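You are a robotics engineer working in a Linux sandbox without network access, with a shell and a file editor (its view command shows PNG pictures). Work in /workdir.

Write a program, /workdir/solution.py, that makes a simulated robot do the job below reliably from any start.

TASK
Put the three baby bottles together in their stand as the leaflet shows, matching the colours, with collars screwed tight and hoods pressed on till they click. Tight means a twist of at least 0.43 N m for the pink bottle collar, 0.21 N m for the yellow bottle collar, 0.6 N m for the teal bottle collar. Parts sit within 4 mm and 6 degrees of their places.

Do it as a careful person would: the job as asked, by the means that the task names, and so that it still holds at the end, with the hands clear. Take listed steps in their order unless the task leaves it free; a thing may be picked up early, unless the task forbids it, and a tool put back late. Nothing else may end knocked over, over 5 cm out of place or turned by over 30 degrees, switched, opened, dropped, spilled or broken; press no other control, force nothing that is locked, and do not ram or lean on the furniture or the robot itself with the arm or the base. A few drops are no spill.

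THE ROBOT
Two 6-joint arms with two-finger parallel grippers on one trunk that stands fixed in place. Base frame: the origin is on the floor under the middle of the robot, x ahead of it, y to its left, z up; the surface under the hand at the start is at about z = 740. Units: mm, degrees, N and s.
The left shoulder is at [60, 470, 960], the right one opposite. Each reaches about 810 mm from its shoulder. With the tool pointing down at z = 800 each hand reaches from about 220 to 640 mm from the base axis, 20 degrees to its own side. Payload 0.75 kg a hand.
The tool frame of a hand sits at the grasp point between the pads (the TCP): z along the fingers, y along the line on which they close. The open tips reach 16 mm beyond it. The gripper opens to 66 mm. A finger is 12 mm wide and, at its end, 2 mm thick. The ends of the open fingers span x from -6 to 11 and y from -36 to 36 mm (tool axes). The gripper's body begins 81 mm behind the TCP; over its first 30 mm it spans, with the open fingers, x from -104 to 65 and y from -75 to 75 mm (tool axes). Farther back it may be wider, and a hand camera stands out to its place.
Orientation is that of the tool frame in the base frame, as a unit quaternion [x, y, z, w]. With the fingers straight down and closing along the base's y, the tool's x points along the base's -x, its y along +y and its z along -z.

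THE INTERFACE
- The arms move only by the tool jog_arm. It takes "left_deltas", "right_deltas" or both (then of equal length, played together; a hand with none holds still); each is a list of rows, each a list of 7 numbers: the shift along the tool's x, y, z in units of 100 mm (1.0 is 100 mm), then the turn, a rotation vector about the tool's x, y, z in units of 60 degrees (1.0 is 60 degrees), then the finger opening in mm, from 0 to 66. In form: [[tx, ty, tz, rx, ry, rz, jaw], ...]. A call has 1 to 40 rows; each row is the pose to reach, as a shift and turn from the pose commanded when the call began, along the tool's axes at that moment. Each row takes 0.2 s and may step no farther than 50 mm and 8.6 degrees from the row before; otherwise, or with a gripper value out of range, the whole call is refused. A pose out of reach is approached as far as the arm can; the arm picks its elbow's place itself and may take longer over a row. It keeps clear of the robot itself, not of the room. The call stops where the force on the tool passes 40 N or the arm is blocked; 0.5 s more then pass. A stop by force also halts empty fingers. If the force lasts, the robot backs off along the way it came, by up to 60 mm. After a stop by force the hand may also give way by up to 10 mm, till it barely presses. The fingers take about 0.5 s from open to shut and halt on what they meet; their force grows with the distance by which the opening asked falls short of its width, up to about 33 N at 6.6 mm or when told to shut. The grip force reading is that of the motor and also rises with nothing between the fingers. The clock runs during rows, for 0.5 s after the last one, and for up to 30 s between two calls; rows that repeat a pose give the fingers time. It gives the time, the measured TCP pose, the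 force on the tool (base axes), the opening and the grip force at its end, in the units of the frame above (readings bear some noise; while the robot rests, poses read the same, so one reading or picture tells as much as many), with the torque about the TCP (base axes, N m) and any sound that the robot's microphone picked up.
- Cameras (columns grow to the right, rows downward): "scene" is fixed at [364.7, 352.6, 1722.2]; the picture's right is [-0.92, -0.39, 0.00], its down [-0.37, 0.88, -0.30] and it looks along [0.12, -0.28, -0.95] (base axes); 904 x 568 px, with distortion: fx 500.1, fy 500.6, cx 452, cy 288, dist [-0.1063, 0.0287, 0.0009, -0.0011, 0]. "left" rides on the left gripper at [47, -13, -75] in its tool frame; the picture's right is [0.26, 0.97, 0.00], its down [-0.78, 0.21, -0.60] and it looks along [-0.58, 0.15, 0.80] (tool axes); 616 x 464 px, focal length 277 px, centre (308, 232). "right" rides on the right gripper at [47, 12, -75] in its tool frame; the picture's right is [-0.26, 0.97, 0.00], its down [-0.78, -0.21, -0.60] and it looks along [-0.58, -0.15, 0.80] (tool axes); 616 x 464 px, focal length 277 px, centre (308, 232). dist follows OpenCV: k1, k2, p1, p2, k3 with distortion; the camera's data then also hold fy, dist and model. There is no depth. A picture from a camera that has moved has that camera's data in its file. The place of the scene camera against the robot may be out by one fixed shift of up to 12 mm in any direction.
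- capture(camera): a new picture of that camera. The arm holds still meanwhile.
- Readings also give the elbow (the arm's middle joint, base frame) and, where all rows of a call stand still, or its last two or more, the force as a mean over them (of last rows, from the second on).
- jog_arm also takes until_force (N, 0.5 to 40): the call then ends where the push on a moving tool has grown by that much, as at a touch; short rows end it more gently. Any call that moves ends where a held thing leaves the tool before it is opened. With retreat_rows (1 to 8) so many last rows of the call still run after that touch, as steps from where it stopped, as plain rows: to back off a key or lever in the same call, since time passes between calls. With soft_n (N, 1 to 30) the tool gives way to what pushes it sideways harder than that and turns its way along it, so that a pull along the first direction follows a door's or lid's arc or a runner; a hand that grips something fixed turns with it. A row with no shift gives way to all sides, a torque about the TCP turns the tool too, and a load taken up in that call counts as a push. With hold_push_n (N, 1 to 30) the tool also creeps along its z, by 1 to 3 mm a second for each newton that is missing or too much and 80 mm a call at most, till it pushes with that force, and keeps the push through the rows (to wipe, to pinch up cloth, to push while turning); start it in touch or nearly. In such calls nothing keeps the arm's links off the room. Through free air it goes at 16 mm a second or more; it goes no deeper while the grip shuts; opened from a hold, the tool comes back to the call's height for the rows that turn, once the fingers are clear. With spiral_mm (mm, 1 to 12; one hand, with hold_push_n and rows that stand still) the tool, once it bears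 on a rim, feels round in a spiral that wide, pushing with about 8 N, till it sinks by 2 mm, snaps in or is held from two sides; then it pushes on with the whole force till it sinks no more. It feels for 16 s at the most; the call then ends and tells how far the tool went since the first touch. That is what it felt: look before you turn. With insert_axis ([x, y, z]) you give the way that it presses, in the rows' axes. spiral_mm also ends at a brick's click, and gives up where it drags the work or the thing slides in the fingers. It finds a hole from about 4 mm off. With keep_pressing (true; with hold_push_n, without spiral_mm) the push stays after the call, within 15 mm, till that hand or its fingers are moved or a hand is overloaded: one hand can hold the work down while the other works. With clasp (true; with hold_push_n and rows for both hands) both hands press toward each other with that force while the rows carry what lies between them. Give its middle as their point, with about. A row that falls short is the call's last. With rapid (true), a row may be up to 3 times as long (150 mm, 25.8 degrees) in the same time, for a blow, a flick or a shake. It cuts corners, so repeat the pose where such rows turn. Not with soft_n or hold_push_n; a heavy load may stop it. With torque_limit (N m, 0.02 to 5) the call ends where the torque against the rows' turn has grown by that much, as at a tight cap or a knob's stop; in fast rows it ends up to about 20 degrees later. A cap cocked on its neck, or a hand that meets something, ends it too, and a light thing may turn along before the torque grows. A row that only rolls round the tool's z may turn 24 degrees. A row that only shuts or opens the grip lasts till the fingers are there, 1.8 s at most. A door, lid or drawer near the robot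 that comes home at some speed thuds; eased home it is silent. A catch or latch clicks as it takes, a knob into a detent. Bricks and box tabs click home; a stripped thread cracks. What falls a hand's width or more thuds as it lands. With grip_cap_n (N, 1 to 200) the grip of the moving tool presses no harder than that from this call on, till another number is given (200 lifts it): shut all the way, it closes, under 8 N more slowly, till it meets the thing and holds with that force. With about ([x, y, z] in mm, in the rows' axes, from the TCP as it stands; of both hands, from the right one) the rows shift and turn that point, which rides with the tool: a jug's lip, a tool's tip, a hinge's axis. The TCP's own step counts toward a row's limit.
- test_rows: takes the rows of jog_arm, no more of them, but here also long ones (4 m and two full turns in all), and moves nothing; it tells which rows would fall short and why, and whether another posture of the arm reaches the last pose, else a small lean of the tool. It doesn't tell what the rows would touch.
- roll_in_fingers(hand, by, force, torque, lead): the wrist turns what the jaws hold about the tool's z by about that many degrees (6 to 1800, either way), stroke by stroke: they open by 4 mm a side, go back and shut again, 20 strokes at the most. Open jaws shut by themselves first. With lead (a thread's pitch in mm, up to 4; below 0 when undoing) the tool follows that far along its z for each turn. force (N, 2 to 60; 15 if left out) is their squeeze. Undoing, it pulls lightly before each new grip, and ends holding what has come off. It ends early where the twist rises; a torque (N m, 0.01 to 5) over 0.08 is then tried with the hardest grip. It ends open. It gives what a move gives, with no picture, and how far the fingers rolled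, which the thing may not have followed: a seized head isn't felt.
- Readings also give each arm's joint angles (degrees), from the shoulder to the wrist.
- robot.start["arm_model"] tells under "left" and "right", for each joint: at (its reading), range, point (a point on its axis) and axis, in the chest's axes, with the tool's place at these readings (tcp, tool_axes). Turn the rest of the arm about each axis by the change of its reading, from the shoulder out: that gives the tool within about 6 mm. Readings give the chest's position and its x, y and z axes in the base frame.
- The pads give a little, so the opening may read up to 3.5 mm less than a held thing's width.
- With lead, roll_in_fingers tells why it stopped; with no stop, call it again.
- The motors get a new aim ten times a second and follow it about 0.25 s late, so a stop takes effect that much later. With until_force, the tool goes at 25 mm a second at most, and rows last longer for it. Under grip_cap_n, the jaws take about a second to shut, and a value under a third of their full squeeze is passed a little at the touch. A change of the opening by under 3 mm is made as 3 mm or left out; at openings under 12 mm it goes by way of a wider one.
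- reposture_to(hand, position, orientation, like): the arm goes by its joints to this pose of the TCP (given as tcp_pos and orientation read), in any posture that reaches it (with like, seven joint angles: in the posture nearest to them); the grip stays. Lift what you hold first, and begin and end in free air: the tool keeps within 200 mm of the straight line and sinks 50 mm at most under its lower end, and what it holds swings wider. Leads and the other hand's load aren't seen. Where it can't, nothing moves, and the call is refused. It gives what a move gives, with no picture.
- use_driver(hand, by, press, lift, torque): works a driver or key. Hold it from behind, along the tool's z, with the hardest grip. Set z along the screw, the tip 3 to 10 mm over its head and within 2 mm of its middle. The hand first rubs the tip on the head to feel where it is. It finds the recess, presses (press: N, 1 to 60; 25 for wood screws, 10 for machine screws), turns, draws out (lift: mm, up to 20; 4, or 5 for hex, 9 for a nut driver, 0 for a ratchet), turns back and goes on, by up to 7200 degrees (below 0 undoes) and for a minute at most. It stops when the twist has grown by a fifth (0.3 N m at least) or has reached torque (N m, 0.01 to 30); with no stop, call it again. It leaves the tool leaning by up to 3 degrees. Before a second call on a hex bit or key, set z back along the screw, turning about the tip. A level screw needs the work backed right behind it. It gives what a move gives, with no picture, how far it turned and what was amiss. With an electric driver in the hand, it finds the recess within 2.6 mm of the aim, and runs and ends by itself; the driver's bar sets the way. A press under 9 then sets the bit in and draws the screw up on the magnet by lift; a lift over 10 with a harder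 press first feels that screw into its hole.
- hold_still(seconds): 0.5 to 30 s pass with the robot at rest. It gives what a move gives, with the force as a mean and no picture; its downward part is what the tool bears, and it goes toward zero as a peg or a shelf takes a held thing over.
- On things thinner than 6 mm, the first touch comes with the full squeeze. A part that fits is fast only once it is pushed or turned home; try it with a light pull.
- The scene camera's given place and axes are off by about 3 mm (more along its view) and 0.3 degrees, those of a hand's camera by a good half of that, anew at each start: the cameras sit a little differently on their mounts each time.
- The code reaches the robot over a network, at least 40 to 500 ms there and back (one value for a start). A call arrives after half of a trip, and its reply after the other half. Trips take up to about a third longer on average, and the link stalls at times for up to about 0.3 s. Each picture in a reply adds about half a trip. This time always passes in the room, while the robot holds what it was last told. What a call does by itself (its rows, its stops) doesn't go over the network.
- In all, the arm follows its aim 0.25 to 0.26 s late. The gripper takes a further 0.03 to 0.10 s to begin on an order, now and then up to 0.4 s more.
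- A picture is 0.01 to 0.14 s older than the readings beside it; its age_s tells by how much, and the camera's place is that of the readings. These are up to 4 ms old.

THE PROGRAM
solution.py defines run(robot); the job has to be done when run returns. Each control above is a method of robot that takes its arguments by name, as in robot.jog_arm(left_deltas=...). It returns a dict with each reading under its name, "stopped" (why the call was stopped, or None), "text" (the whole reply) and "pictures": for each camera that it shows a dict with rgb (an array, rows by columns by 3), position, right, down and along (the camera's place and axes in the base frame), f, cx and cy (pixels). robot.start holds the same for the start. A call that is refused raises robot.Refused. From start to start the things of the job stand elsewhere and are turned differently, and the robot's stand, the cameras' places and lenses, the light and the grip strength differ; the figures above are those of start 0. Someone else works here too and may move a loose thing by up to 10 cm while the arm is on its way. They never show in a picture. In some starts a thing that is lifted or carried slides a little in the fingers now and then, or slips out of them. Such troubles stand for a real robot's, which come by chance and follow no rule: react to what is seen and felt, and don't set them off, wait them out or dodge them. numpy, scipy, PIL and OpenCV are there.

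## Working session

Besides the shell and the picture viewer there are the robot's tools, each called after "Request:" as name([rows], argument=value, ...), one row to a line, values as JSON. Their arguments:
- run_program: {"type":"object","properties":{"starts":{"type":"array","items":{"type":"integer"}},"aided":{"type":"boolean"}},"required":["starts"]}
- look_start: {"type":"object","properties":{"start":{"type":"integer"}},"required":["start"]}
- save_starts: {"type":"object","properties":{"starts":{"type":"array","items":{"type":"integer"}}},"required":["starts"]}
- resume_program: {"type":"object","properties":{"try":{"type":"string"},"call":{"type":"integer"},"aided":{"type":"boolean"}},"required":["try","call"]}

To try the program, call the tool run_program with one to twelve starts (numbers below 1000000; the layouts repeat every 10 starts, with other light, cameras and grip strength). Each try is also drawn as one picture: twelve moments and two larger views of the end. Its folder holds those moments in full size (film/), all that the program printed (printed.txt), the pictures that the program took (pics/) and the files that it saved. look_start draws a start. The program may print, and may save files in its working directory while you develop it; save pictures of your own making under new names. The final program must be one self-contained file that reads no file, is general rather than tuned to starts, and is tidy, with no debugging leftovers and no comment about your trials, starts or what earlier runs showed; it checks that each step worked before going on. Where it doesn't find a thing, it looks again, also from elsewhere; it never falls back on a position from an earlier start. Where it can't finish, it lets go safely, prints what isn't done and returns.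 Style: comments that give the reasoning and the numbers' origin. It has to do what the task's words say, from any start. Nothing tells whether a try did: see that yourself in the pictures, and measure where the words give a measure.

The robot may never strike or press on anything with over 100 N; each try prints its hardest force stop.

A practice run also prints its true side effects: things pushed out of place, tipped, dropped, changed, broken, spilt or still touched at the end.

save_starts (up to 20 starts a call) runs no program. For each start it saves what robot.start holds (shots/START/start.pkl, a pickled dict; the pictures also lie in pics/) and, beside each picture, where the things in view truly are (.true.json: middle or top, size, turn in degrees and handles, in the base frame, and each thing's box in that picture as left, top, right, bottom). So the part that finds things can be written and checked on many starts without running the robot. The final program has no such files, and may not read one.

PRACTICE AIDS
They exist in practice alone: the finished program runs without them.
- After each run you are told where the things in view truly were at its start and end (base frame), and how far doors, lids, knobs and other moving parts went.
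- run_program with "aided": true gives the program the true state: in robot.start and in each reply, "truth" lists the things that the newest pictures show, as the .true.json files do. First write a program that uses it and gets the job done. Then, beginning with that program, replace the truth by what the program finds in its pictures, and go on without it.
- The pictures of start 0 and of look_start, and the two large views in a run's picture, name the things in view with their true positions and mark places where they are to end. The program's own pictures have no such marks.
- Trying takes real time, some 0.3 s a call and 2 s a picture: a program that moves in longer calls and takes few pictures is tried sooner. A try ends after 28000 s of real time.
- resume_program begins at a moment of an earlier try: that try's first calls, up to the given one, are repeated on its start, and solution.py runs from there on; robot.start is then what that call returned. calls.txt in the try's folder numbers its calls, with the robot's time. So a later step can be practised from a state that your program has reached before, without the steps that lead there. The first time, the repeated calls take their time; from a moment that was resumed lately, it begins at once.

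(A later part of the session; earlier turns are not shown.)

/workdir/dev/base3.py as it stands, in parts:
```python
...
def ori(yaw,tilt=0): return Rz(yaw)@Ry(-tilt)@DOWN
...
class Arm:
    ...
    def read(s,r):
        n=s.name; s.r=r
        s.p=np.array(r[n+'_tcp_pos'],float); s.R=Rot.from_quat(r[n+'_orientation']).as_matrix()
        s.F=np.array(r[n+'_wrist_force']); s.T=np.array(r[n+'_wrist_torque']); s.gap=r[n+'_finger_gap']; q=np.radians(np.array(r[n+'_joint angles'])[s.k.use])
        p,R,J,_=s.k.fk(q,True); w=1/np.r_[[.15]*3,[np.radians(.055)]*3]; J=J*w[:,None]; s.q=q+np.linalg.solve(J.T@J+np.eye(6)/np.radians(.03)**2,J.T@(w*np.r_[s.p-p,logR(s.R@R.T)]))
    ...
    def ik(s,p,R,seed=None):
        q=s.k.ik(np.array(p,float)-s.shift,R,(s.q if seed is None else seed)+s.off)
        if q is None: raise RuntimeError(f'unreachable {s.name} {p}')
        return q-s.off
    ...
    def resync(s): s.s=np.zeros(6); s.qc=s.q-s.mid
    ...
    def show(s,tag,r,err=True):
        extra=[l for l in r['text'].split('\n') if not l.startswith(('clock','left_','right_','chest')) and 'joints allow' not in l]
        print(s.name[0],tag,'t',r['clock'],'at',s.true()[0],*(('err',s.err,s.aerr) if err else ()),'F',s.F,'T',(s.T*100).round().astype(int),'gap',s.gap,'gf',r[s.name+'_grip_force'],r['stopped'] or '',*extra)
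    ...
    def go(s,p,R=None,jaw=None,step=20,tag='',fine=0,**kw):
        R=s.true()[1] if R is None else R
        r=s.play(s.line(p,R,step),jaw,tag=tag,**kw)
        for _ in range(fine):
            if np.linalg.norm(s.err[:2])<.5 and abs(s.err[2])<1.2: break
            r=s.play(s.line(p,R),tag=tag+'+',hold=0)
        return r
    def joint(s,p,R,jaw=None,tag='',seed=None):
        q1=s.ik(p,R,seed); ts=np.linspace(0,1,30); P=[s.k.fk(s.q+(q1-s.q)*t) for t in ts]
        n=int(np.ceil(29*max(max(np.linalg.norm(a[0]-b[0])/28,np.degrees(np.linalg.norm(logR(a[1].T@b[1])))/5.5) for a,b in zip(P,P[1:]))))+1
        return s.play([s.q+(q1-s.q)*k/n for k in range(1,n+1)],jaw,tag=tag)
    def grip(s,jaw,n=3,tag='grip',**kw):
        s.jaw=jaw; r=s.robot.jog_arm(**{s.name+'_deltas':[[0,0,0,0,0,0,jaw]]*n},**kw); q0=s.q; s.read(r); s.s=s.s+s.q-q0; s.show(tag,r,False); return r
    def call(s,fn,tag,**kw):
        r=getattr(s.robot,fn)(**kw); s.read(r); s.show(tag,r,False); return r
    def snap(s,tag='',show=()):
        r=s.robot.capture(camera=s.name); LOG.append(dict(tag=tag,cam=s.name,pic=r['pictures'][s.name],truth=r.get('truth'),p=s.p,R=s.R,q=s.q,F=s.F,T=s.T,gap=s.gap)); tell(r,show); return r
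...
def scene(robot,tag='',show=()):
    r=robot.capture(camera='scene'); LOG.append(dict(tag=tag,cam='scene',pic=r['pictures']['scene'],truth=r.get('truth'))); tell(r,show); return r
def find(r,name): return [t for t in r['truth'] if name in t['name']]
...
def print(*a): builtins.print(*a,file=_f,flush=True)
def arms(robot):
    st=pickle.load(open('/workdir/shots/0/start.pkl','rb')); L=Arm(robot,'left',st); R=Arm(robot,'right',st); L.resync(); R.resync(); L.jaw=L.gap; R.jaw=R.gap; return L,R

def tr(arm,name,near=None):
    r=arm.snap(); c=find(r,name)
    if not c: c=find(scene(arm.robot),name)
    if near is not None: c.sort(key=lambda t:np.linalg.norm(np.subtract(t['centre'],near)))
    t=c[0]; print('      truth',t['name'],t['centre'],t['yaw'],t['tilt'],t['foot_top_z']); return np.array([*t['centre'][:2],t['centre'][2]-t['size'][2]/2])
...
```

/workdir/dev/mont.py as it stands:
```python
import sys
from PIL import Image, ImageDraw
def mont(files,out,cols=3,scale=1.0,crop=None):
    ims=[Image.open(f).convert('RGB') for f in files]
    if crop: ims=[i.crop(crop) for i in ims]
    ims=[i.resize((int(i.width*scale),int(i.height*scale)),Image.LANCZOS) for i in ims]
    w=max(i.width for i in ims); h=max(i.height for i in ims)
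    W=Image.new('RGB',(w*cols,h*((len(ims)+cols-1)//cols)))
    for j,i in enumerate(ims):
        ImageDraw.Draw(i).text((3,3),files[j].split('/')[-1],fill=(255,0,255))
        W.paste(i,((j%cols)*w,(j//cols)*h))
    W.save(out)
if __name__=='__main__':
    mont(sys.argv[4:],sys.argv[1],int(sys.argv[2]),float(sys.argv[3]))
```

```bash
cd /workdir; cut -c1-330 runs/008_start0/log.txt
```

```text
r  t 3.8 at [ 298.8 -400.5 1001.5] err [-1.2 -0.5  1.5] [ 0.4 -0.4 -0.1] F [6.5 3.9 2.2] T [-3 20 -5] gap 65.9 gf 0.1 
l  t 8.6 at [459.  168.5 845.7] err [-1.4  2.5 -4.3] [ 0.4  0.5 -0.2] F [-7.5  5.9  0.8] T [ 8 16  3] gap 39.9 gf 0.0 
l  t 10.1 at [461.7 164.4 806. ] err [ 1.3 -1.6  1. ] [ 0.2 -0.2 -0.1] F [ 1.  -1.4  3.3] T [ 7 16  1] gap 39.9 gf 0.0 
l + t 10.9 at [459.5 167.4 801.4] err [-0.9  1.4 -3.6] [ 0.2  0.2 -0.1] F [ 8.9 -6.8 -2.6] T [11  8  1] gap 39.9 gf 0.2 
l + t 11.8 at [459.5 166.7 804.3] err [-0.9  0.6 -0.7] [0.2 0.3 0.3] F [ 0.   1.1 -4.5] T [ -5 -18  -4] gap 39.9 gf 0.0 
l + t 12.6 at [461.8 165.  806.2] err [ 1.3 -1.1  1.2] [-0.3 -0.3 -0.4] F [ 2.8 -2.4 -3. ] T [ 7 12  4] gap 39.9 gf 0.1 
l  t 14.2 at [462.  165.4 779.4] err [ 1.6 -0.6  4.4] [-0.2 -0.6  0. ] F [ 2.5 -1.   3.3] T [ 7 10 -1] gap 39.9 gf 0.0 
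l grip t 15.8 at [461.4 165.7 778.2] F [-1.4  2.   3.5] T [ 0  7 -1] gap 13.4 gf 33.0 
l drag t 22.0 at [257.8 134.4 774.6] err [ 2.1  0.7 -0.4] [-0.1 -0.2  1. ] F [ 4.2 -3.7 -6.4] T [-16 -20   6] gap 13.4 gf 33.0 
l grip t 24.3 at [257.3 134.6 774.7] F [-1.2  2.  -0.7] T [-10  -9  -3] gap 40.5 gf 0.1 
l  t 26.3 at [257.1 134.1 894.1] err [-0.1 -0.5 -0.6] [-0.1 -0.   0. ] F [-0.6  1.  -3.7] T [-11  -5  -4] gap 40.5 gf 0.0 
l  t 30.0 at [467.4 392.1 935.3] err [-0.6  0.1  0.3] [-0.2  0.3  0.2] F [ 8.7 -1.3  0.3] T [-1 15  3] gap 65.9 gf 0.0 
      truth wooden bottle stand [333.0, 78.0, 758.0] -58.0 0 [740.0, 776.0] 
l  t 31.4 at [469.5 389.9 895.7] err [-1.4 -1.6 -0.1] [-0.2  0.3 -0. ] F [2.1 0.8 3. ] T [ 0 19  6] gap 65.9 gf 0.1 
l + t 32.2 at [471.1 391.1 895.1] err [ 0.3 -0.4 -0.7] [-0.2 -0.1 -0. ] F [-3.2  0.2  0.6] T [ 2 14  1] gap 65.9 gf 0.1 
l + t 33.0 at [471.4 392.2 895.2] err [ 0.5  0.7 -0.6] [ 0.2 -0.2 -0.1] F [ 0.   0.6 -1. ] T [-6 -5  0] gap 65.9 gf 0.0 
l  t 35.1 at [468.6 389.3 825.5] err [-2.2 -2.2 -0.3] [-0.1  0.3  0.1] F [1.7 0.1 3. ] T [ 4 17  1] gap 65.9 gf 0.0 
l grip t 36.9 at [468.6 388.2 825.5] F [ 0.8 -0.8  2.9] T [-1 18  3] gap 53.5 gf 19.6 
l  t 39.3 at [468.  392.5 974.2] err [-0.   0.5 -0.8] [ 0.   0.1 -0.3] F [ 0.4  0.4 -4.6] T [ -7 -15  -2] gap 53.5 gf 19.2 
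l  t 43.7 at [377.4  -0.2 960.6] err [-0.  -0.4 -5.9] [ 0.7  0.  -0.1] F [-6.5  8.5 -2.2] T [12  2  1] gap 53.5 gf 19.6 
l  t 45.5 at [379.6  -0.5 868.3] err [ 2.2 -0.8  1.8] [ 0.  -0.4 -0. ] F [ 1.1 -2.3  2.4] T [13  7  2] gap 53.5 gf 19.6 
      truth teal baby bottle [380.0, 0.0, 848.0] -92.0 3 [788.0, 909.0]
l over t 46.8 at [379.2   4.1 860.5] err [-0.   1.2 -0.8] [ 0.1  0.2 -0.1] F [ 0.8 -3.1  1.6] T [15  4 -1] gap 53.5 gf 19.7 
      truth teal baby bottle [379.0, 5.0, 840.0] -92.0 3 [780.0, 901.0]
l over t 48.0 at [380.1   2.2 862.3] err [ 0.4 -0.2  0.8] [ 0.2 -0.   0. ] F [-5.8  9.7 -1.2] T [-16  -6   1] gap 53.5 gf 19.4 
l in t 49.6 at [380.9  -0.2 850.5] err [ 0.8 -2.5  8.2] [-1.1 -0.6  0.1] F [-0.8 -1.4 12.1] T [33  6  9] gap 53.5 gf 19.4 
      truth teal baby bottle [380.0, 1.0, 831.0] -92.0 3 [770.0, 892.0]
l in t 51.8 at [384.2  -7.7 846.8] err [ 3.3 -7.5 24.3] [-2.2 -2.  -0.4] F [-7.6  8.5 15.4] T [22 -9  4] gap 54.2 gf 21.4 
l grip t 53.2 at [381.1  -4.7 826.3] F [1.1 1.3 2.1] T [14  4  1] gap 65.9 gf 0.1 
l  t 55.1 at [380.2  -3.7 911.6] err [-1.   1.  -4.8] [0.  0.3 0. ] F [-0.7 -0.1 -4.6] T [ -8 -12   1] gap 65.9 gf 0.1 
      truth teal baby bottle [380.0, 4.0, 805.0] -88.0 0 [746.0, 864.0]
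l  t 58.9 at [456.3 308.6 927.7] err [-1.7 -0.4  2.7] [-0.7 -0.2 -0.2] F [ 8.8 -3.5 -0.7] T [12 17 -3] gap 45.1 gf 0.0 
l  t 60.9 at [460.2 306.1 826.7] err [-0.5 -1.8  1.2] [-0.1  0.2  0. ] F [ 2.2 -0.6  3.7] T [ 5 13  1] gap 45.1 gf 0.0 
l + t 61.7 at [461.7 308.1 824.9] err [ 1.   0.2 -0.6] [-0.1  0.1  0. ] F [ 2.  -0.8  3.5] T [ 7 17 -1] gap 45.1 gf 0.1 
l + t 62.5 at [460.7 307.4 824.4] err [-0.1 -0.5 -1.1] [-0.1  0.1 -0. ] F [ 6.6 -2.3 -3.6] T [-10 -12   3] gap 45.1 gf 0.1 
l  t 64.4 at [458.7 308.7 773.6] err [-2.   0.8  1.1] [-0.   0.1  0.4] F [0.8 0.5 2.9] T [ 0 16  2] gap 45.1 gf 0.0 
l grip t 67.7 at [459.1 308.5 772.5] F [0.3 0.3 4.5] T [ 2  9 -5] gap 18.5 gf 8.9 
      truth bottle teat [458.0, 309.0, 766.0] -96.0 0 [745.0, 788.0]
l  t 70.5 at [458.6 308.9 933.6] err [ 0.6 -0.1 -1.4] [-0.1 -0.4 -0.1] F [-0.3  0.  -5.5] T [ -2 -19   0] gap 18.3 gf 7.5 
l  t 74.2 at [381.7   3.3 924.9] err [ 1.   0.4 -1.7] [ 0.6 -0.3 -0. ] F [-6.7  9.4 -1.8] T [-11  -4   1] gap 18.3 gf 7.9 
      truth bottle teat [381.0, 4.0, 919.0] -129.0 1 [897.0, 941.0]
l over t 76.0 at [379.9   2.9 897. ] err [-0.8 -0.4 -0.4] [-0.1  0.3 -0. ] F [-0.2  1.5  1.2] T [-2 -3  2] gap 18.3 gf 7.5 
      truth bottle teat [379.0, 4.0, 891.0] -129.0 0 [869.0, 912.0]
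l over t 77.2 at [382.3   2.9 897.4] err [ 1.4  0.  -0. ] [ 0.2 -0.2  0. ] F [-7.4 11.5 -2. ] T [-15  -3   2] gap 18.3 gf 7.7 
l in t 78.8 at [381.9   2.9 884.4] err [-0.4 -0.   1. ] [0.  0.2 0. ] F [ 1.4 -3.6  8.1] T [24 12  3] gap 18.3 gf 7.5 
      truth bottle teat [381.0, 4.0, 879.0] -129.0 0 [857.0, 900.0]
l grip t 81.2 at [382.1   3.1 884.3] F [ 1.8 -2.8 -0.8] T [ 1  9 -1] gap 45.4 gf 0.1 
l  t 82.7 at [382.1   4.  927.6] err [-0.   0.9 -6.8] [ 0.6  0.8 -0. ] F [-0.1  0.  -4.5] T [-11 -13   4] gap 45.4 gf 0.0 
      truth bottle teat [380.0, 4.0, 878.0] -129.0 0 [857.0, 900.0]
l  t 86.7 at [ 326.7  332.  1002.8] err [-3.3  2.   2.8] [-1.2 -0.8  0.2] F [ 6.9 -4.5  2. ] T [ 7 -1 -2] gap 65.9 gf 0.1 
r  t 90.3 at [ 522.1 -200.2  857.7] err [-2.9 -1.2 -7.3] [-0.7  0.9  0.5] F [-7.1 -4.4  1.2] T [-7 24 -3] gap 65.9 gf 0.0 
r  t 91.7 at [ 526.  -198.5  816.6] err [0.7 0.3 0.9] [ 0.1 -0.1 -0.2] F [0.6 1.4 3.2] T [-13  20  -1] gap 65.9 gf 0.1 
r + t 92.6 at [ 525.3 -197.9  815.6] err [-0.   1.  -0.1] [ 0.4  0.2 -0.1] F [0.8 1.3 2.7] T [ 0 -4  5] gap 65.9 gf 0.0 
r  t 94.4 at [ 524.4 -199.5  764.1] err [-0.8 -0.7 -2.7] [-0.6  0.2 -0.2] F [-1.3 -0.5  3.3] T [-11  14  -8] gap 65.9 gf 0.0 
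r grip t 97.2 at [ 525.  -199.1  764.1] F [0.2 0.2 2.8] T [8 3 0] gap 46.2 gf 12.5 
      truth teal bottle collar [524.0, -198.0, 755.0] -110.0 0 [745.0, 766.0]
r  t 100.2 at [ 525.  -199.   954.2] err [-0.3 -0.1 -1.5] [ 0.5 -0.1  0.3] F [ 0.7 -0.2 -4.8] T [  9 -17   4] gap 46.2 gf 12.5 
r  t 103.2 at [381.2   3.  939.6] err [ 1.3 -0.9  0.5] [-0.5 -0.6 -0.4] F [ -5.1 -10.   -2.4] T [ 15 -12   2] gap 46.2 gf 12.5 
      truth teal bottle collar [382.0, 3.0, 932.0] -85.0 1 [921.0, 943.0]
r over t 105.0 at [378.4   4.  913. ] err [-0.9 -0.   0.4] [-0.1  0.3  0.4] F [1.9 2.  2.9] T [-20   7  -3] gap 46.2 gf 12.7 
      truth teal bottle collar [380.0, 4.0, 905.0] -84.0 0 [895.0, 916.0]
r in t 107.1 at [378.8   4.1 887.8] err [ 0.4  0.1 -0.1] [-0.3 -0.4 -0.1] F [1.7 1.4 2.3] T [-18  14  -3] gap 46.2 gf 12.4 
      truth teal bottle collar [380.0, 5.0, 880.0] -84.0 1 [870.0, 891.0]
r in t 108.5 at [379.2   4.2 883. ] err [ 0.4  0.1 -0.9] [-0.1 -0.1 -0. ] F [-0.4  0.1  2.4] T [-7 -1  1] gap 46.2 gf 12.4 
      truth teal bottle collar [380.0, 5.0, 875.0] -84.0 0 [865.0, 886.0]
r in t 109.9 at [379.4   4.1 879. ] err [ 0.2 -0.   0.1] [ 0.  -0.1 -0.1] F [1.3 1.  3.3] T [-22  11  -2] gap 46.2 gf 13.0 
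      truth teal bottle collar [380.0, 5.0, 871.0] -84.0 1 [861.0, 882.0]
r in t 111.3 at [380.    4.5 876.9] err [0.6 0.4 1.8] [ 0.1 -0.2 -0.1] F [0.  1.3 5.3] T [-27  18  -1] gap 46.2 gf 12.4 
      truth teal bottle collar [381.0, 5.0, 869.0] -84.0 1 [859.0, 880.0]
r in t 112.7 at [380.2   5.  876.9] err [0.3 0.5 4.1] [ 0.3 -0.2 -0.2] F [-0.2 -0.3  6.2] T [-31  25  -3] gap 46.2 gf 12.4 
      truth teal bottle collar [381.0, 6.0, 870.0] -84.0 1 [859.0, 880.0]
r grip t 114.3 at [380.    4.3 871.1] F [1.4 2.8 2.3] T [-21   9  -3] gap 65.9 gf 0.0 
      truth teal bottle collar [381.0, 4.0, 869.0] -84.0 0 [859.0, 879.0]
r  t 116.1 at [380.5   4.1 936.5] err [ 0.5 -0.2 -4.6] [-0.1 -0.   0.1] F [-0.3 -0.1 -5.1] T [ 17 -12   0] gap 65.9 gf 0.0 
      truth teal bottle collar [381.0, 4.0, 869.0] -84.0 0 [859.0, 879.0]
r  t 120.0 at [ 297.4 -300.   955.4] err [-2.6  0.   5.4] [ 1.2 -0.6 -0.2] F [6.1 4.5 0.4] T [-17  15   0] gap 65.9 gf 0.0 
l  t 124.0 at [383.6   0.6 933.2] err [ 0.9 -0.9 -5.8] [0.9 0.4 0.3] F [-8.  12.5 -3.2] T [ -6 -16   2] gap 65.9 gf 0.1 
l  t 125.4 at [382.4   1.7 902.2] err [-0.3  0.2 -6.8] [ 0.3  0.8 -0.1] F [ 11.1 -15.5   1.1] T [18  4  3] gap 65.9 gf 0.0 
l + t 126.3 at [383.8   3.  908.1] err [ 1.1  1.5 -0.9] [ 0.2 -0.2 -0.1] F [  8.7 -12.5  -0.5] T [ 5 13 -1] gap 65.9 gf 0.1 
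l  t 128.1 at [382.8   0.5 883.1] err [ 0.1 -1.   7.1] [-0.7 -0.4 -0. ] F [ 2.3 -3.5  3.1] T [16  3 -7] gap 65.9 gf 0.1 
      truth teal baby bottle [381.0, 4.0, 805.0] -89.0 0 [746.0, 864.0] 
      truth teal bottle collar [381.0, 4.0, 869.0] -84.0 0 [859.0, 879.0] 
      truth teal bottle hood [577.0, -303.0, 766.0] -110.0 0 [745.0, 788.0] 
l roll t 136.5 at [379.7   2.1 878.9] F [ 4.2 -6.4  1.8] T [11 13  0] gap 65.9 gf 0.1  fingers rolled: 120.0 strokes: 2
      truth teal baby bottle [381.0, 3.0, 805.0] -159.0 0 [746.0, 864.0] 
      truth teal bottle collar [381.0, 3.0, 869.0] 157.0 0 [859.0, 879.0] 
      truth teal bottle hood [577.0, -303.0, 766.0] -110.0 0 [745.0, 788.0] 
l roll t 192.6 at [377.6   2.4 876. ] F [-7.1  9.9  0.2] T [-26 -12   6] gap 46.6 gf 13.2 the arm has no room for the strokes fingers rolled: 64.0 strokes: 4 stopped: the arm has no room for the strokes
      truth teal baby bottle [378.0, 3.0, 805.0] 162.0 1 [746.0, 865.0] 
      truth teal bottle collar [378.0, 2.0, 869.0] 94.0 1 [858.0, 879.0] 
      truth teal bottle hood [577.0, -303.0, 766.0] -110.0 0 [745.0, 788.0] 
clock: 192.6
left_tcp_pos: [380.3, 6.1, 875.9]
left_orientation: [0.902, -0.431, -0.005, -0.016]
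left_wrist_force: [-7.1, 9.9, 0.2]
left_wrist_torque: [-0.26, -0.12, 0.06]
left_finger_gap: 46.6
left_grip_force: 13.2
left_joint angles: [55.8, 50.8, 0.0, 44.5, -1.3, 86.1, -175.2]
left_elbow: [212.1, 246.0, 1103.0]
right_tcp_pos: [300.6, -301.0, 953.7]
right_orientation: [-0.354, 0.93, 0.002, 0.101]
right_wrist_force: [5.9, 4.4, 0.1]
right_wrist_torque: [-0.16, 0.13, 0.02]
right_finger_gap: 65.9
right_grip_force: 0.0
right_joint angles: [37.2, -15.2, 0.0, 127.9, -3.7, 56.3, -2.7]
right_elbow: [43.0, -483.0, 1265.0]
chest position: [0.1, -0.0, 959.9]
chest axes: [[1.0, 0.0, 0.0], [0.0, 1.0, 0.0], [0.0, 0.0, 1.0]]
fingers rolled: 64.0
strokes: 4
stopped: the arm has no room for the strokes
```

```bash
cd /workdir; tail -14 runs/008_start0/calls.txt; cat > dev/e7.py <<'EOF'
def main(robot):
    L,R=arms(robot); L.jaw=R.jaw=66
    r=scene(robot,'',['teal b','teat','stand']); t=find(r,'teal bottle collar')[0]; c=np.array([*t['centre'][:2],t['foot_top_z'][0]])
    O=ori(60,80); h=np.r_[c[:2],803]-O[:,2]*3
    print(np.degrees(R.ik(h,O,np.radians([60,10,110,0,-40,0]))))
    R.joint(h+150*UP,ori(60,40)); R.joint(h+130*UP,O,seed=R.ik(h,O,np.radians([60,10,110,0,-40,0]))); R.snap('h'); R.go(h+70*UP,O,fine=1); R.snap('h'); R.go(h+10*UP,O,step=10);R.go(h,O,step=5); R.snap('h'); R.grip(0,5,grip_cap_n=200); R.snap('h',['teal b'])
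    O=ori(-20,0); ax=O[:,0]*3
    L.joint(c+80*UP-ax,O); L.snap('s'); L.go(c+50*UP-ax,O,fine=1); L.go(c+19*UP-ax,O,step=8,fine=1); L.snap('s',['teal b'])
    for k in range(8):
        r=L.call('roll_in_fingers','roll',hand='left',by=240,force=15,lead=3,torque=0.7); print(np.degrees(L.q)); R.read(r); R.show('',r,False); c=tr(L,'teal bottle collar'); tr(R,'teal baby')
        if r['stopped']: break
        L.resync(); L.go(c+19*UP-ax,O,jaw=66,fine=1)
    print(L.r['text'])
EOF
cat dev/kin.py dev/base3.py dev/e7.py > solution.py
```

```text
73 114.5 s capture
74 116.1 s jog_arm
75 116.3 s capture
76 120.0 s jog_arm
77 124.0 s jog_arm
78 124.1 s capture
79 125.4 s jog_arm
80 126.3 s jog_arm
81 128.1 s jog_arm
82 128.2 s capture
83 136.5 s roll_in_fingers
84 136.6 s capture
85 192.6 s roll_in_fingers
86 192.7 s capture
```

Request:
resume_program(try="008_start0", call=76, aided=true)

```text
start 0: the program ran to its end; ended at 171 s after 22 calls; force stops 0; side effects: feeder teal is still touched; picture: runs/009_start0/film.png
truly, at the start (base frame, mm): wooden bottle stand middle [478.0, 73.0, 758.0], turned -101.0 degrees; pink baby bottle middle [553.0, 382.0, 804.0], turned -97.0 degrees; bottle teat middle [458.0, 309.0, 766.0], turned -97.0 degrees; yellow baby bottle middle [637.0, 372.0, 804.0], turned -72.0 degrees; bottle teat middle [543.0, 299.0, 766.0], turned -97.0 degrees; teal baby bottle middle [468.0, 392.0, 804.0], turned -47.0 degrees; bottle teat middle [627.0, 289.0, 766.0], turned -97.0 degrees; pink bottle collar middle [605.0, -228.0, 755.0], turned -110.0 degrees; pink bottle hood middle [418.0, -244.0, 766.0], turned -110.0 degrees; yellow bottle collar middle [445.0, -169.0, 755.0], turned -110.0 degrees; yellow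 bottle hood middle [497.0, -274.0, 766.0], turned -110.0 degrees; teal bottle collar middle [525.0, -199.0, 755.0], turned -110.0 degrees; teal bottle hood middle [577.0, -303.0, 766.0], turned -110.0 degrees; drying tray middle [548.0, 342.0, 747.0], turned -97.0 degrees; drying tray middle [511.0, -236.0, 747.0], turned -110.0 degrees
truly, at the end (base frame, mm): wooden bottle stand middle [333.0, 78.0, 758.0], turned -58.0 degrees; pink baby bottle middle [553.0, 382.0, 804.0], turned -97.0 degrees; bottle teat middle [380.0, 6.0, 879.0], turned -130.0 degrees; yellow baby bottle middle [637.0, 372.0, 804.0], turned -72.0 degrees; bottle teat middle [543.0, 299.0, 766.0], turned -97.0 degrees; teal baby bottle middle [380.0, 5.0, 805.0], turned -89.0 degrees; bottle teat middle [627.0, 289.0, 766.0], turned -97.0 degrees; pink bottle collar middle [605.0, -228.0, 755.0], turned -110.0 degrees; pink bottle hood middle [418.0, -244.0, 766.0], turned -110.0 degrees; yellow bottle collar middle [445.0, -169.0, 755.0], turned -110.0 degrees; yellow bottle hood middle [497.0, -274.0, 766.0], turned -110.0 degrees; teal bottle collar middle [380.0, 5.0, 868.0], turned 86.0 degrees; teal bottle hood middle [577.0, -303.0, 766.0], turned -110.0 degrees; drying tray middle [511.0, -236.0, 747.0], turned -110.0 degrees; drying tray middle [548.0, 342.0, 747.0], turned -97.0 degrees
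```

```bash
cd /workdir; cut -c1-330 runs/009_start0/log.txt | grep -v '^left_\|^right_\|^chest\|hood'
```

```text
      truth wooden bottle stand [333.0, 78.0, 758.0] -58.0 0 [740.0, 776.0] 
      truth bottle teat [381.0, 5.0, 878.0] -130.0 0 [857.0, 900.0] 
      truth bottle teat [543.0, 299.0, 766.0] -97.0 0 [745.0, 788.0] 
      truth teal baby bottle [381.0, 4.0, 805.0] -89.0 0 [746.0, 864.0] 
      truth bottle teat [627.0, 289.0, 766.0] -97.0 0 [745.0, 788.0] 
      truth teal bottle collar [381.0, 4.0, 869.0] -84.0 0 [859.0, 879.0] 
[ 55.8  48.3 109.7 -11.9 -58.    4.6]
r  t 123.6 at [379.7   0.2 952.6] err [ 0.1 -1.3 -0.9] [-0.6  0.3 -0.2] F [-5.  -7.   0.3] T [-21   8  -1] gap 65.9 gf 0.1 
r  t 126.4 at [379.6   1.1 934.3] err [ 0.1 -0.3  0.8] [-0.1 -0.4  0.2] F [0.8 1.9 5. ] T [-23   7  -1] gap 65.9 gf 0.1 
r  t 128.2 at [379.7   2.7 873.7] err [0.1 1.2 0.2] [ 0.1 -0.1 -0.2] F [-2.1 -4.3  4. ] T [-22  10   3] gap 65.9 gf 0.0 
r + t 129.1 at [380.4   1.3 873.5] err [ 0.9 -0.2  0. ] [0.2 0.  0.3] F [ 2.4  4.5 -3.4] T [ 7 -1 -5] gap 65.9 gf 0.1 
r  t 131.5 at [379.1   1.9 813.1] err [-0.4  0.4 -0.4] [-0.1 -0.1 -0.1] F [-2.4 -4.5  4.7] T [-22  15   1] gap 65.9 gf 0.1 
r  t 132.8 at [379.6   1.7 803.9] err [0.  0.3 0.4] [-0.2  0.3  0. ] F [-2.8 -3.8  4.5] T [-19   9  -6] gap 65.9 gf 0.1 
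r grip t 134.8 at [380.7   1.2 803.9] F [-1.9 -3.   3.9] T [-23   8  -6] gap 51.4 gf 33.2 
      truth teal baby bottle [380.0, 4.0, 805.0] -89.0 0 [746.0, 864.0] 
      truth teal bottle collar [379.0, 4.0, 869.0] -84.0 0 [859.0, 880.0] 
l  t 139.0 at [383.9   4.6 937.8] err [ 0.1  1.6 -1.2] [ 0.8 -0.2 -0.2] F [-9.  13.2 -3.2] T [-7  1 -3] gap 65.9 gf 0.1 
l  t 140.4 at [383.8   3.2 902.9] err [-0.1  0.2 -6.1] [0.4 0.3 0.3] F [ 10.3 -15.6   1.6] T [19  5 -4] gap 65.9 gf 0.1 
l + t 141.2 at [383.5   2.4 910.6] err [-0.3 -0.5  1.6] [-0.3  0.1 -0.1] F [ 2.9 -5.  -2.4] T [ -7 -16   1] gap 65.9 gf 0.1 
l  t 143.1 at [384.2   3.  883.2] err [0.4 0.  5.2] [-0.5 -0.4 -0.1] F [ 1.  -3.   2.5] T [11 12 -2] gap 65.9 gf 0.1 
l + t 143.9 at [382.7   2.6 876.9] err [-1.2 -0.4 -1.1] [0.2 0.5 0.2] F [-9.7 13.5 -1.2] T [-12 -11   0] gap 65.9 gf 0.0 
      truth teal baby bottle [380.0, 4.0, 805.0] -89.0 0 [746.0, 864.0] 
      truth teal bottle collar [379.0, 4.0, 869.0] -84.0 0 [859.0, 880.0] 
l roll t 171.0 at [380.    4.8 927.5] F [-6.7  9.  -3.2] T [-17  -6   2] gap 65.7 gf 0.1 the force on the tool changed by as much as was asked; the commanded pose is now the measured one stopped: the force on the tool changed by as much as was asked; the commanded pose is now the measured one fingers rolled: 190.0 strokes: 2
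[  55.2   51.    34.3   -0.4   96.5 -175. ]
r  t 171.0 at [380.7   1.6 803.9] F [ 1.2  0.2 -1.1] T [ 4 -2 -2] gap 51.4 gf 33.0 the force on the tool changed by as much as was asked; the commanded pose is now the measured one stopped: the force on the tool changed by as much as was asked; the commanded pose is now the measured one fingers rolled: 190.0 strokes: 2
      truth teal bottle collar [380.0, 5.0, 868.0] 86.0 1 [857.0, 878.0]
      truth teal baby bottle [380.0, 5.0, 805.0] -89.0 1 [746.0, 865.0]
clock: 171.0
stopped: the force on the tool changed by as much as was asked; the commanded pose is now the measured one
fingers rolled: 190.0
strokes: 2
```

```bash
cd /workdir; ls runs/009_start0/film runs/009_start0/pics; cd runs/009_start0; python3 ../../dev/mont.py ../../tmp/a.png 3 0.8 $(ls pics/*.png | tail -9)
```

```text
runs/009_start0/film:
00_0s.png
01_14s.png
02_30s.png
03_50s.png
04_61s.png
05_74s.png
06_87s.png
07_97s.png
08_110s.png
09_126s.png
10_143s.png
11_171s.png

runs/009_start0/pics:
096_scene.json
096_scene.png
100_right.json
100_right.png
103_right.json
103_right.png
106_right.json
106_right.png
109_right.json
109_right.png
111_left.json
111_left.png
117_left.json
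117_left.png
120_left.json
120_left.png
121_right.json
121_right.png
```

View /workdir/tmp/a.png

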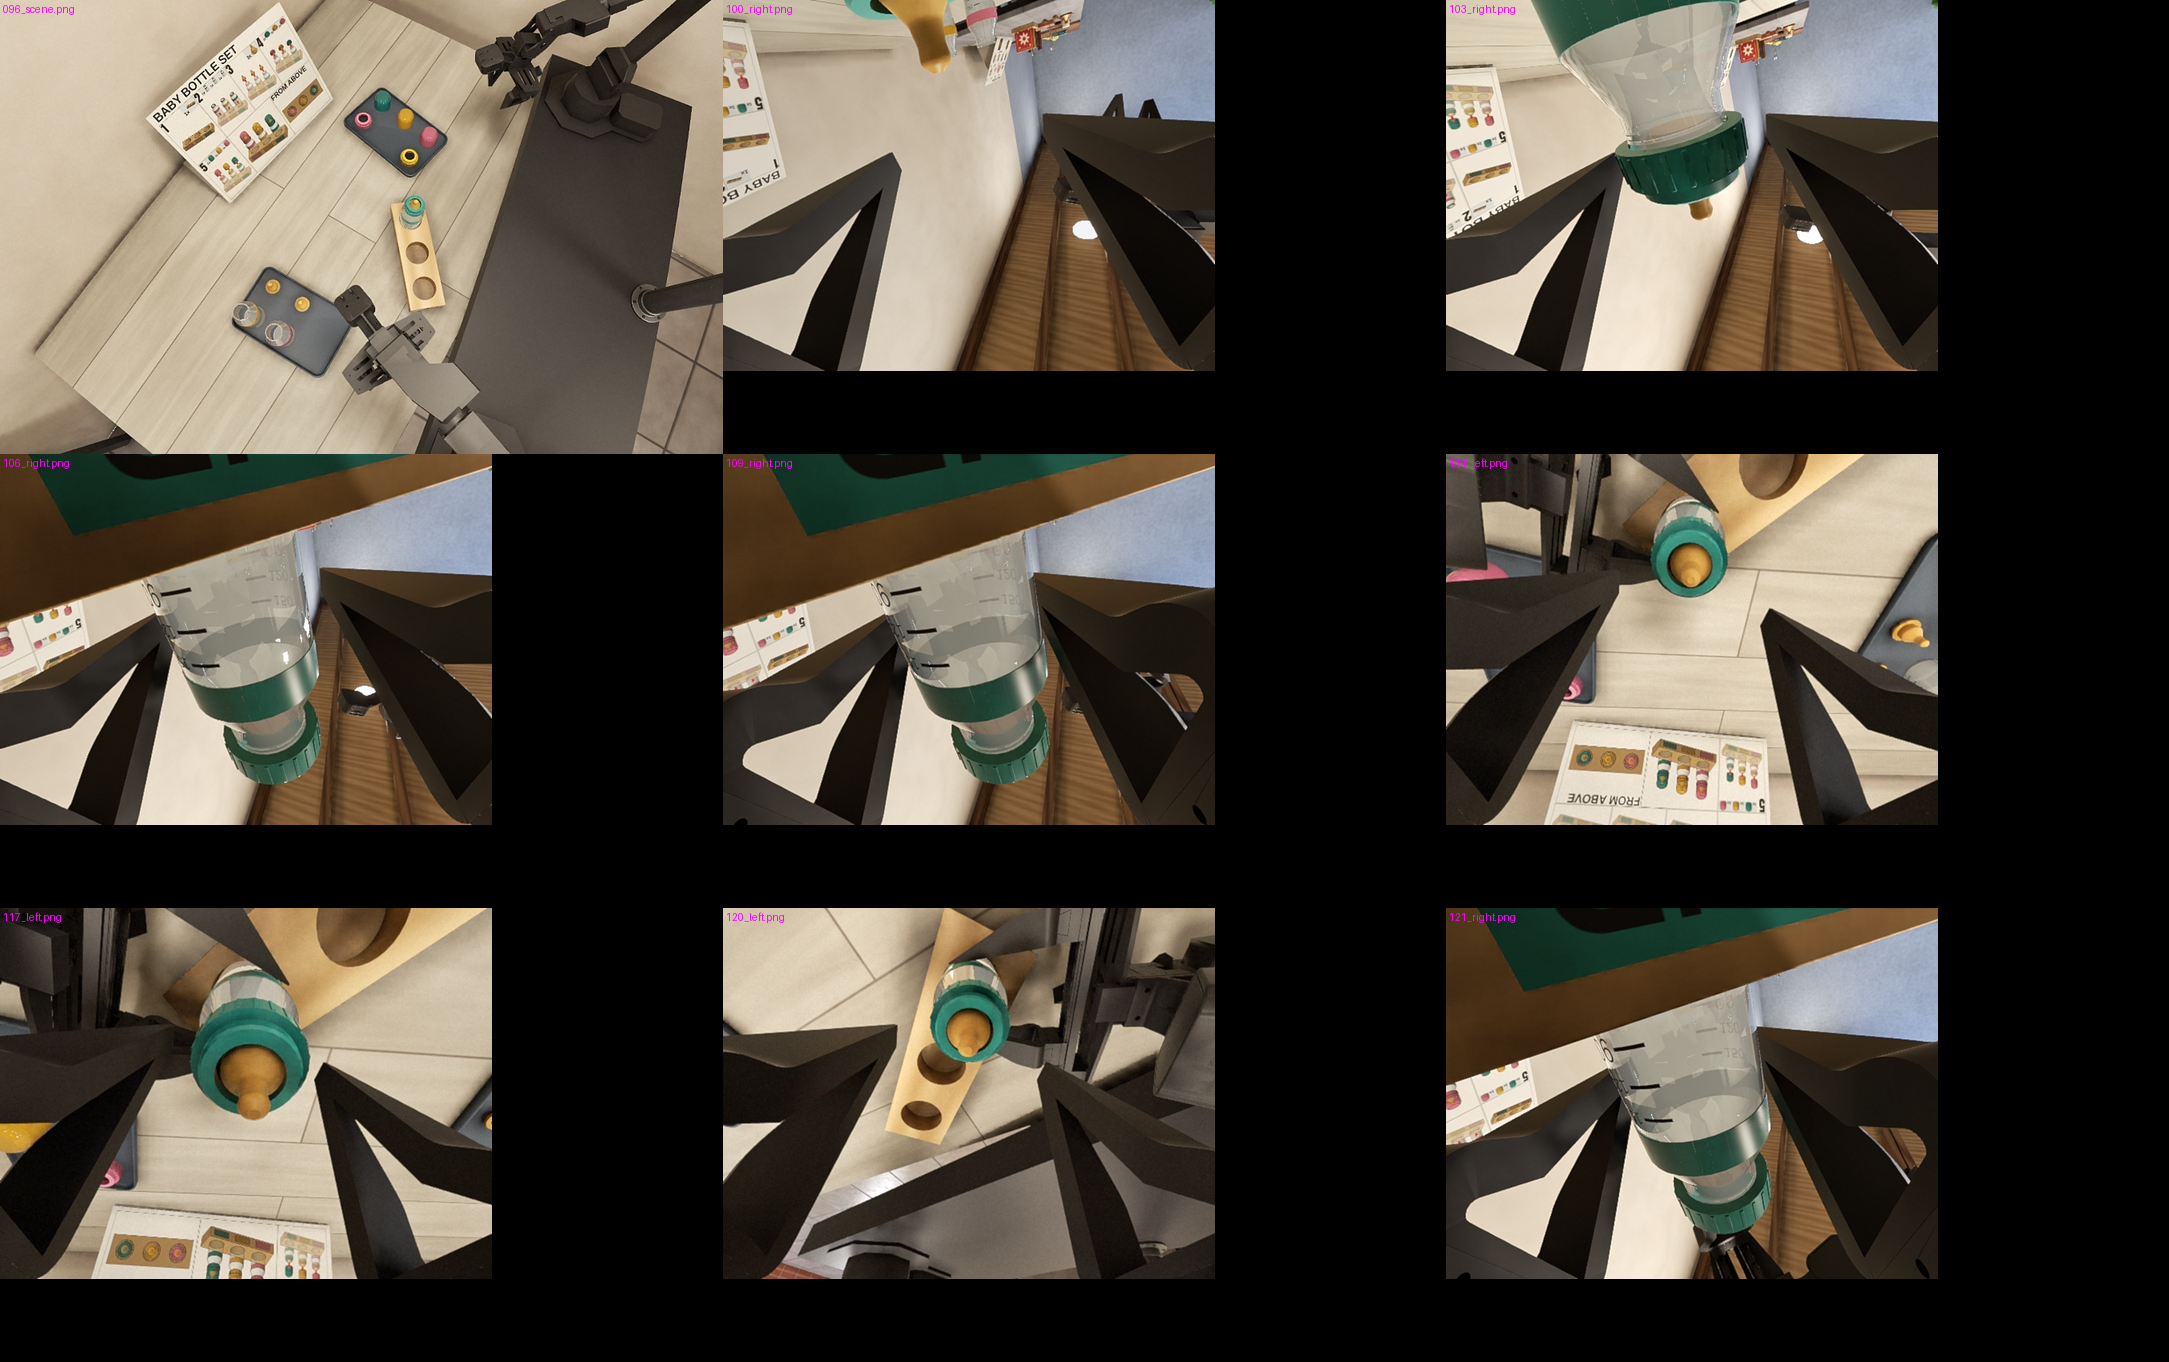

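```bash
cd /workdir; grep -n '' runs/009_start0/calls.txt | tail -8; cat > dev/e8.py <<'EOF'
def roll(L,deg,step,jaw,tag,**kw):
    n=int(np.ceil(abs(deg)/step)); rows=[[0,0,0,0,0,deg*(k+1)/n/60,jaw] for k in range(n)]
    r=L.robot.jog_arm(left_deltas=rows,**kw); L.read(r); L.show(tag+' q6 %.1f'%np.degrees(L.q[5]),r,False); print('      right T',r['right_wrist_torque'],r['right_wrist_force']); return r
def main(robot):
    L,R=arms(robot); L.jaw=66; R.jaw=0
    roll(L,-40,20,66,'back')
    for k in range(9):
        L.grip(0,4,grip_cap_n=200); r=roll(L,160,10,0,'turn',torque_limit=0.15); c=tr(L,'teal bottle collar'); tr(R,'teal baby')
        if r['stopped']: break
        L.grip(60,3); roll(L,-160,22,60,'back')
    L.grip(60,3); tr(L,'teal bottle collar'); roll(L,-60,22,60,'back'); L.grip(0,4)
    for k in range(30):
        r=roll(L,3,1.5,0,'tight'); tr(L,'teal bottle collar')
        if k%5==0: tr(R,'teal baby')
EOF
cat dev/kin.py dev/base3.py dev/e8.py > solution.py
```

```text
91:91 140.4 s jog_arm
92:92 141.2 s jog_arm
93:93 143.1 s jog_arm
94:94 143.9 s jog_arm
95:95 144.0 s capture
96:96 171.0 s roll_in_fingers
97:97 171.1 s capture
98:98 171.3 s capture
```

Request:
resume_program(try="009_start0", call=95, aided=true)

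```text
start 0: the program ran to its end; ended at 233 s after 99 calls; force stops 0; side effects: feeder teal is still touched; feeder collar teal is still touched; picture: runs/010_start0/film.png
truly, at the start (base frame, mm): wooden bottle stand middle [478.0, 73.0, 758.0], turned -101.0 degrees; pink baby bottle middle [553.0, 382.0, 804.0], turned -97.0 degrees; bottle teat middle [458.0, 309.0, 766.0], turned -97.0 degrees; yellow baby bottle middle [637.0, 372.0, 804.0], turned -72.0 degrees; bottle teat middle [543.0, 299.0, 766.0], turned -97.0 degrees; teal baby bottle middle [468.0, 392.0, 804.0], turned -47.0 degrees; bottle teat middle [627.0, 289.0, 766.0], turned -97.0 degrees; pink bottle collar middle [605.0, -228.0, 755.0], turned -110.0 degrees; pink bottle hood middle [418.0, -244.0, 766.0], turned -110.0 degrees; yellow bottle collar middle [445.0, -169.0, 755.0], turned -110.0 degrees; yellow bottle hood middle [497.0, -274.0, 766.0], turned -110.0 degrees; teal bottle collar middle [525.0, -199.0, 755.0], turned -110.0 degrees; teal bottle hood middle [577.0, -303.0, 766.0], turned -110.0 degrees; drying tray middle [548.0, 342.0, 747.0], turned -97.0 degrees; drying tray middle [511.0, -236.0, 747.0], turned -110.0 degrees
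truly, at the end (base frame, mm): wooden bottle stand middle [331.0, 72.0, 758.0], turned -61.0 degrees; pink baby bottle middle [553.0, 382.0, 804.0], turned -97.0 degrees; bottle teat middle [377.0, -4.0, 880.0], turned -159.0 degrees; yellow baby bottle middle [637.0, 372.0, 804.0], turned -72.0 degrees; bottle teat middle [543.0, 299.0, 766.0], turned -97.0 degrees; teal baby bottle middle [374.0, -5.0, 807.0], turned -114.0 degrees; bottle teat middle [627.0, 289.0, 766.0], turned -97.0 degrees; pink bottle collar middle [605.0, -228.0, 755.0], turned -110.0 degrees; pink bottle hood middle [418.0, -244.0, 766.0], turned -110.0 degrees; yellow bottle collar middle [445.0, -169.0, 755.0], turned -110.0 degrees; yellow bottle hood middle [497.0, -274.0, 766.0], turned -110.0 degrees; teal bottle collar middle [376.0, -4.0, 865.0], turned -157.0 degrees; teal bottle hood middle [577.0, -303.0, 766.0], turned -110.0 degrees; drying tray middle [511.0, -236.0, 747.0], turned -110.0 degrees; drying tray middle [548.0, 342.0, 747.0], turned -97.0 degrees
```

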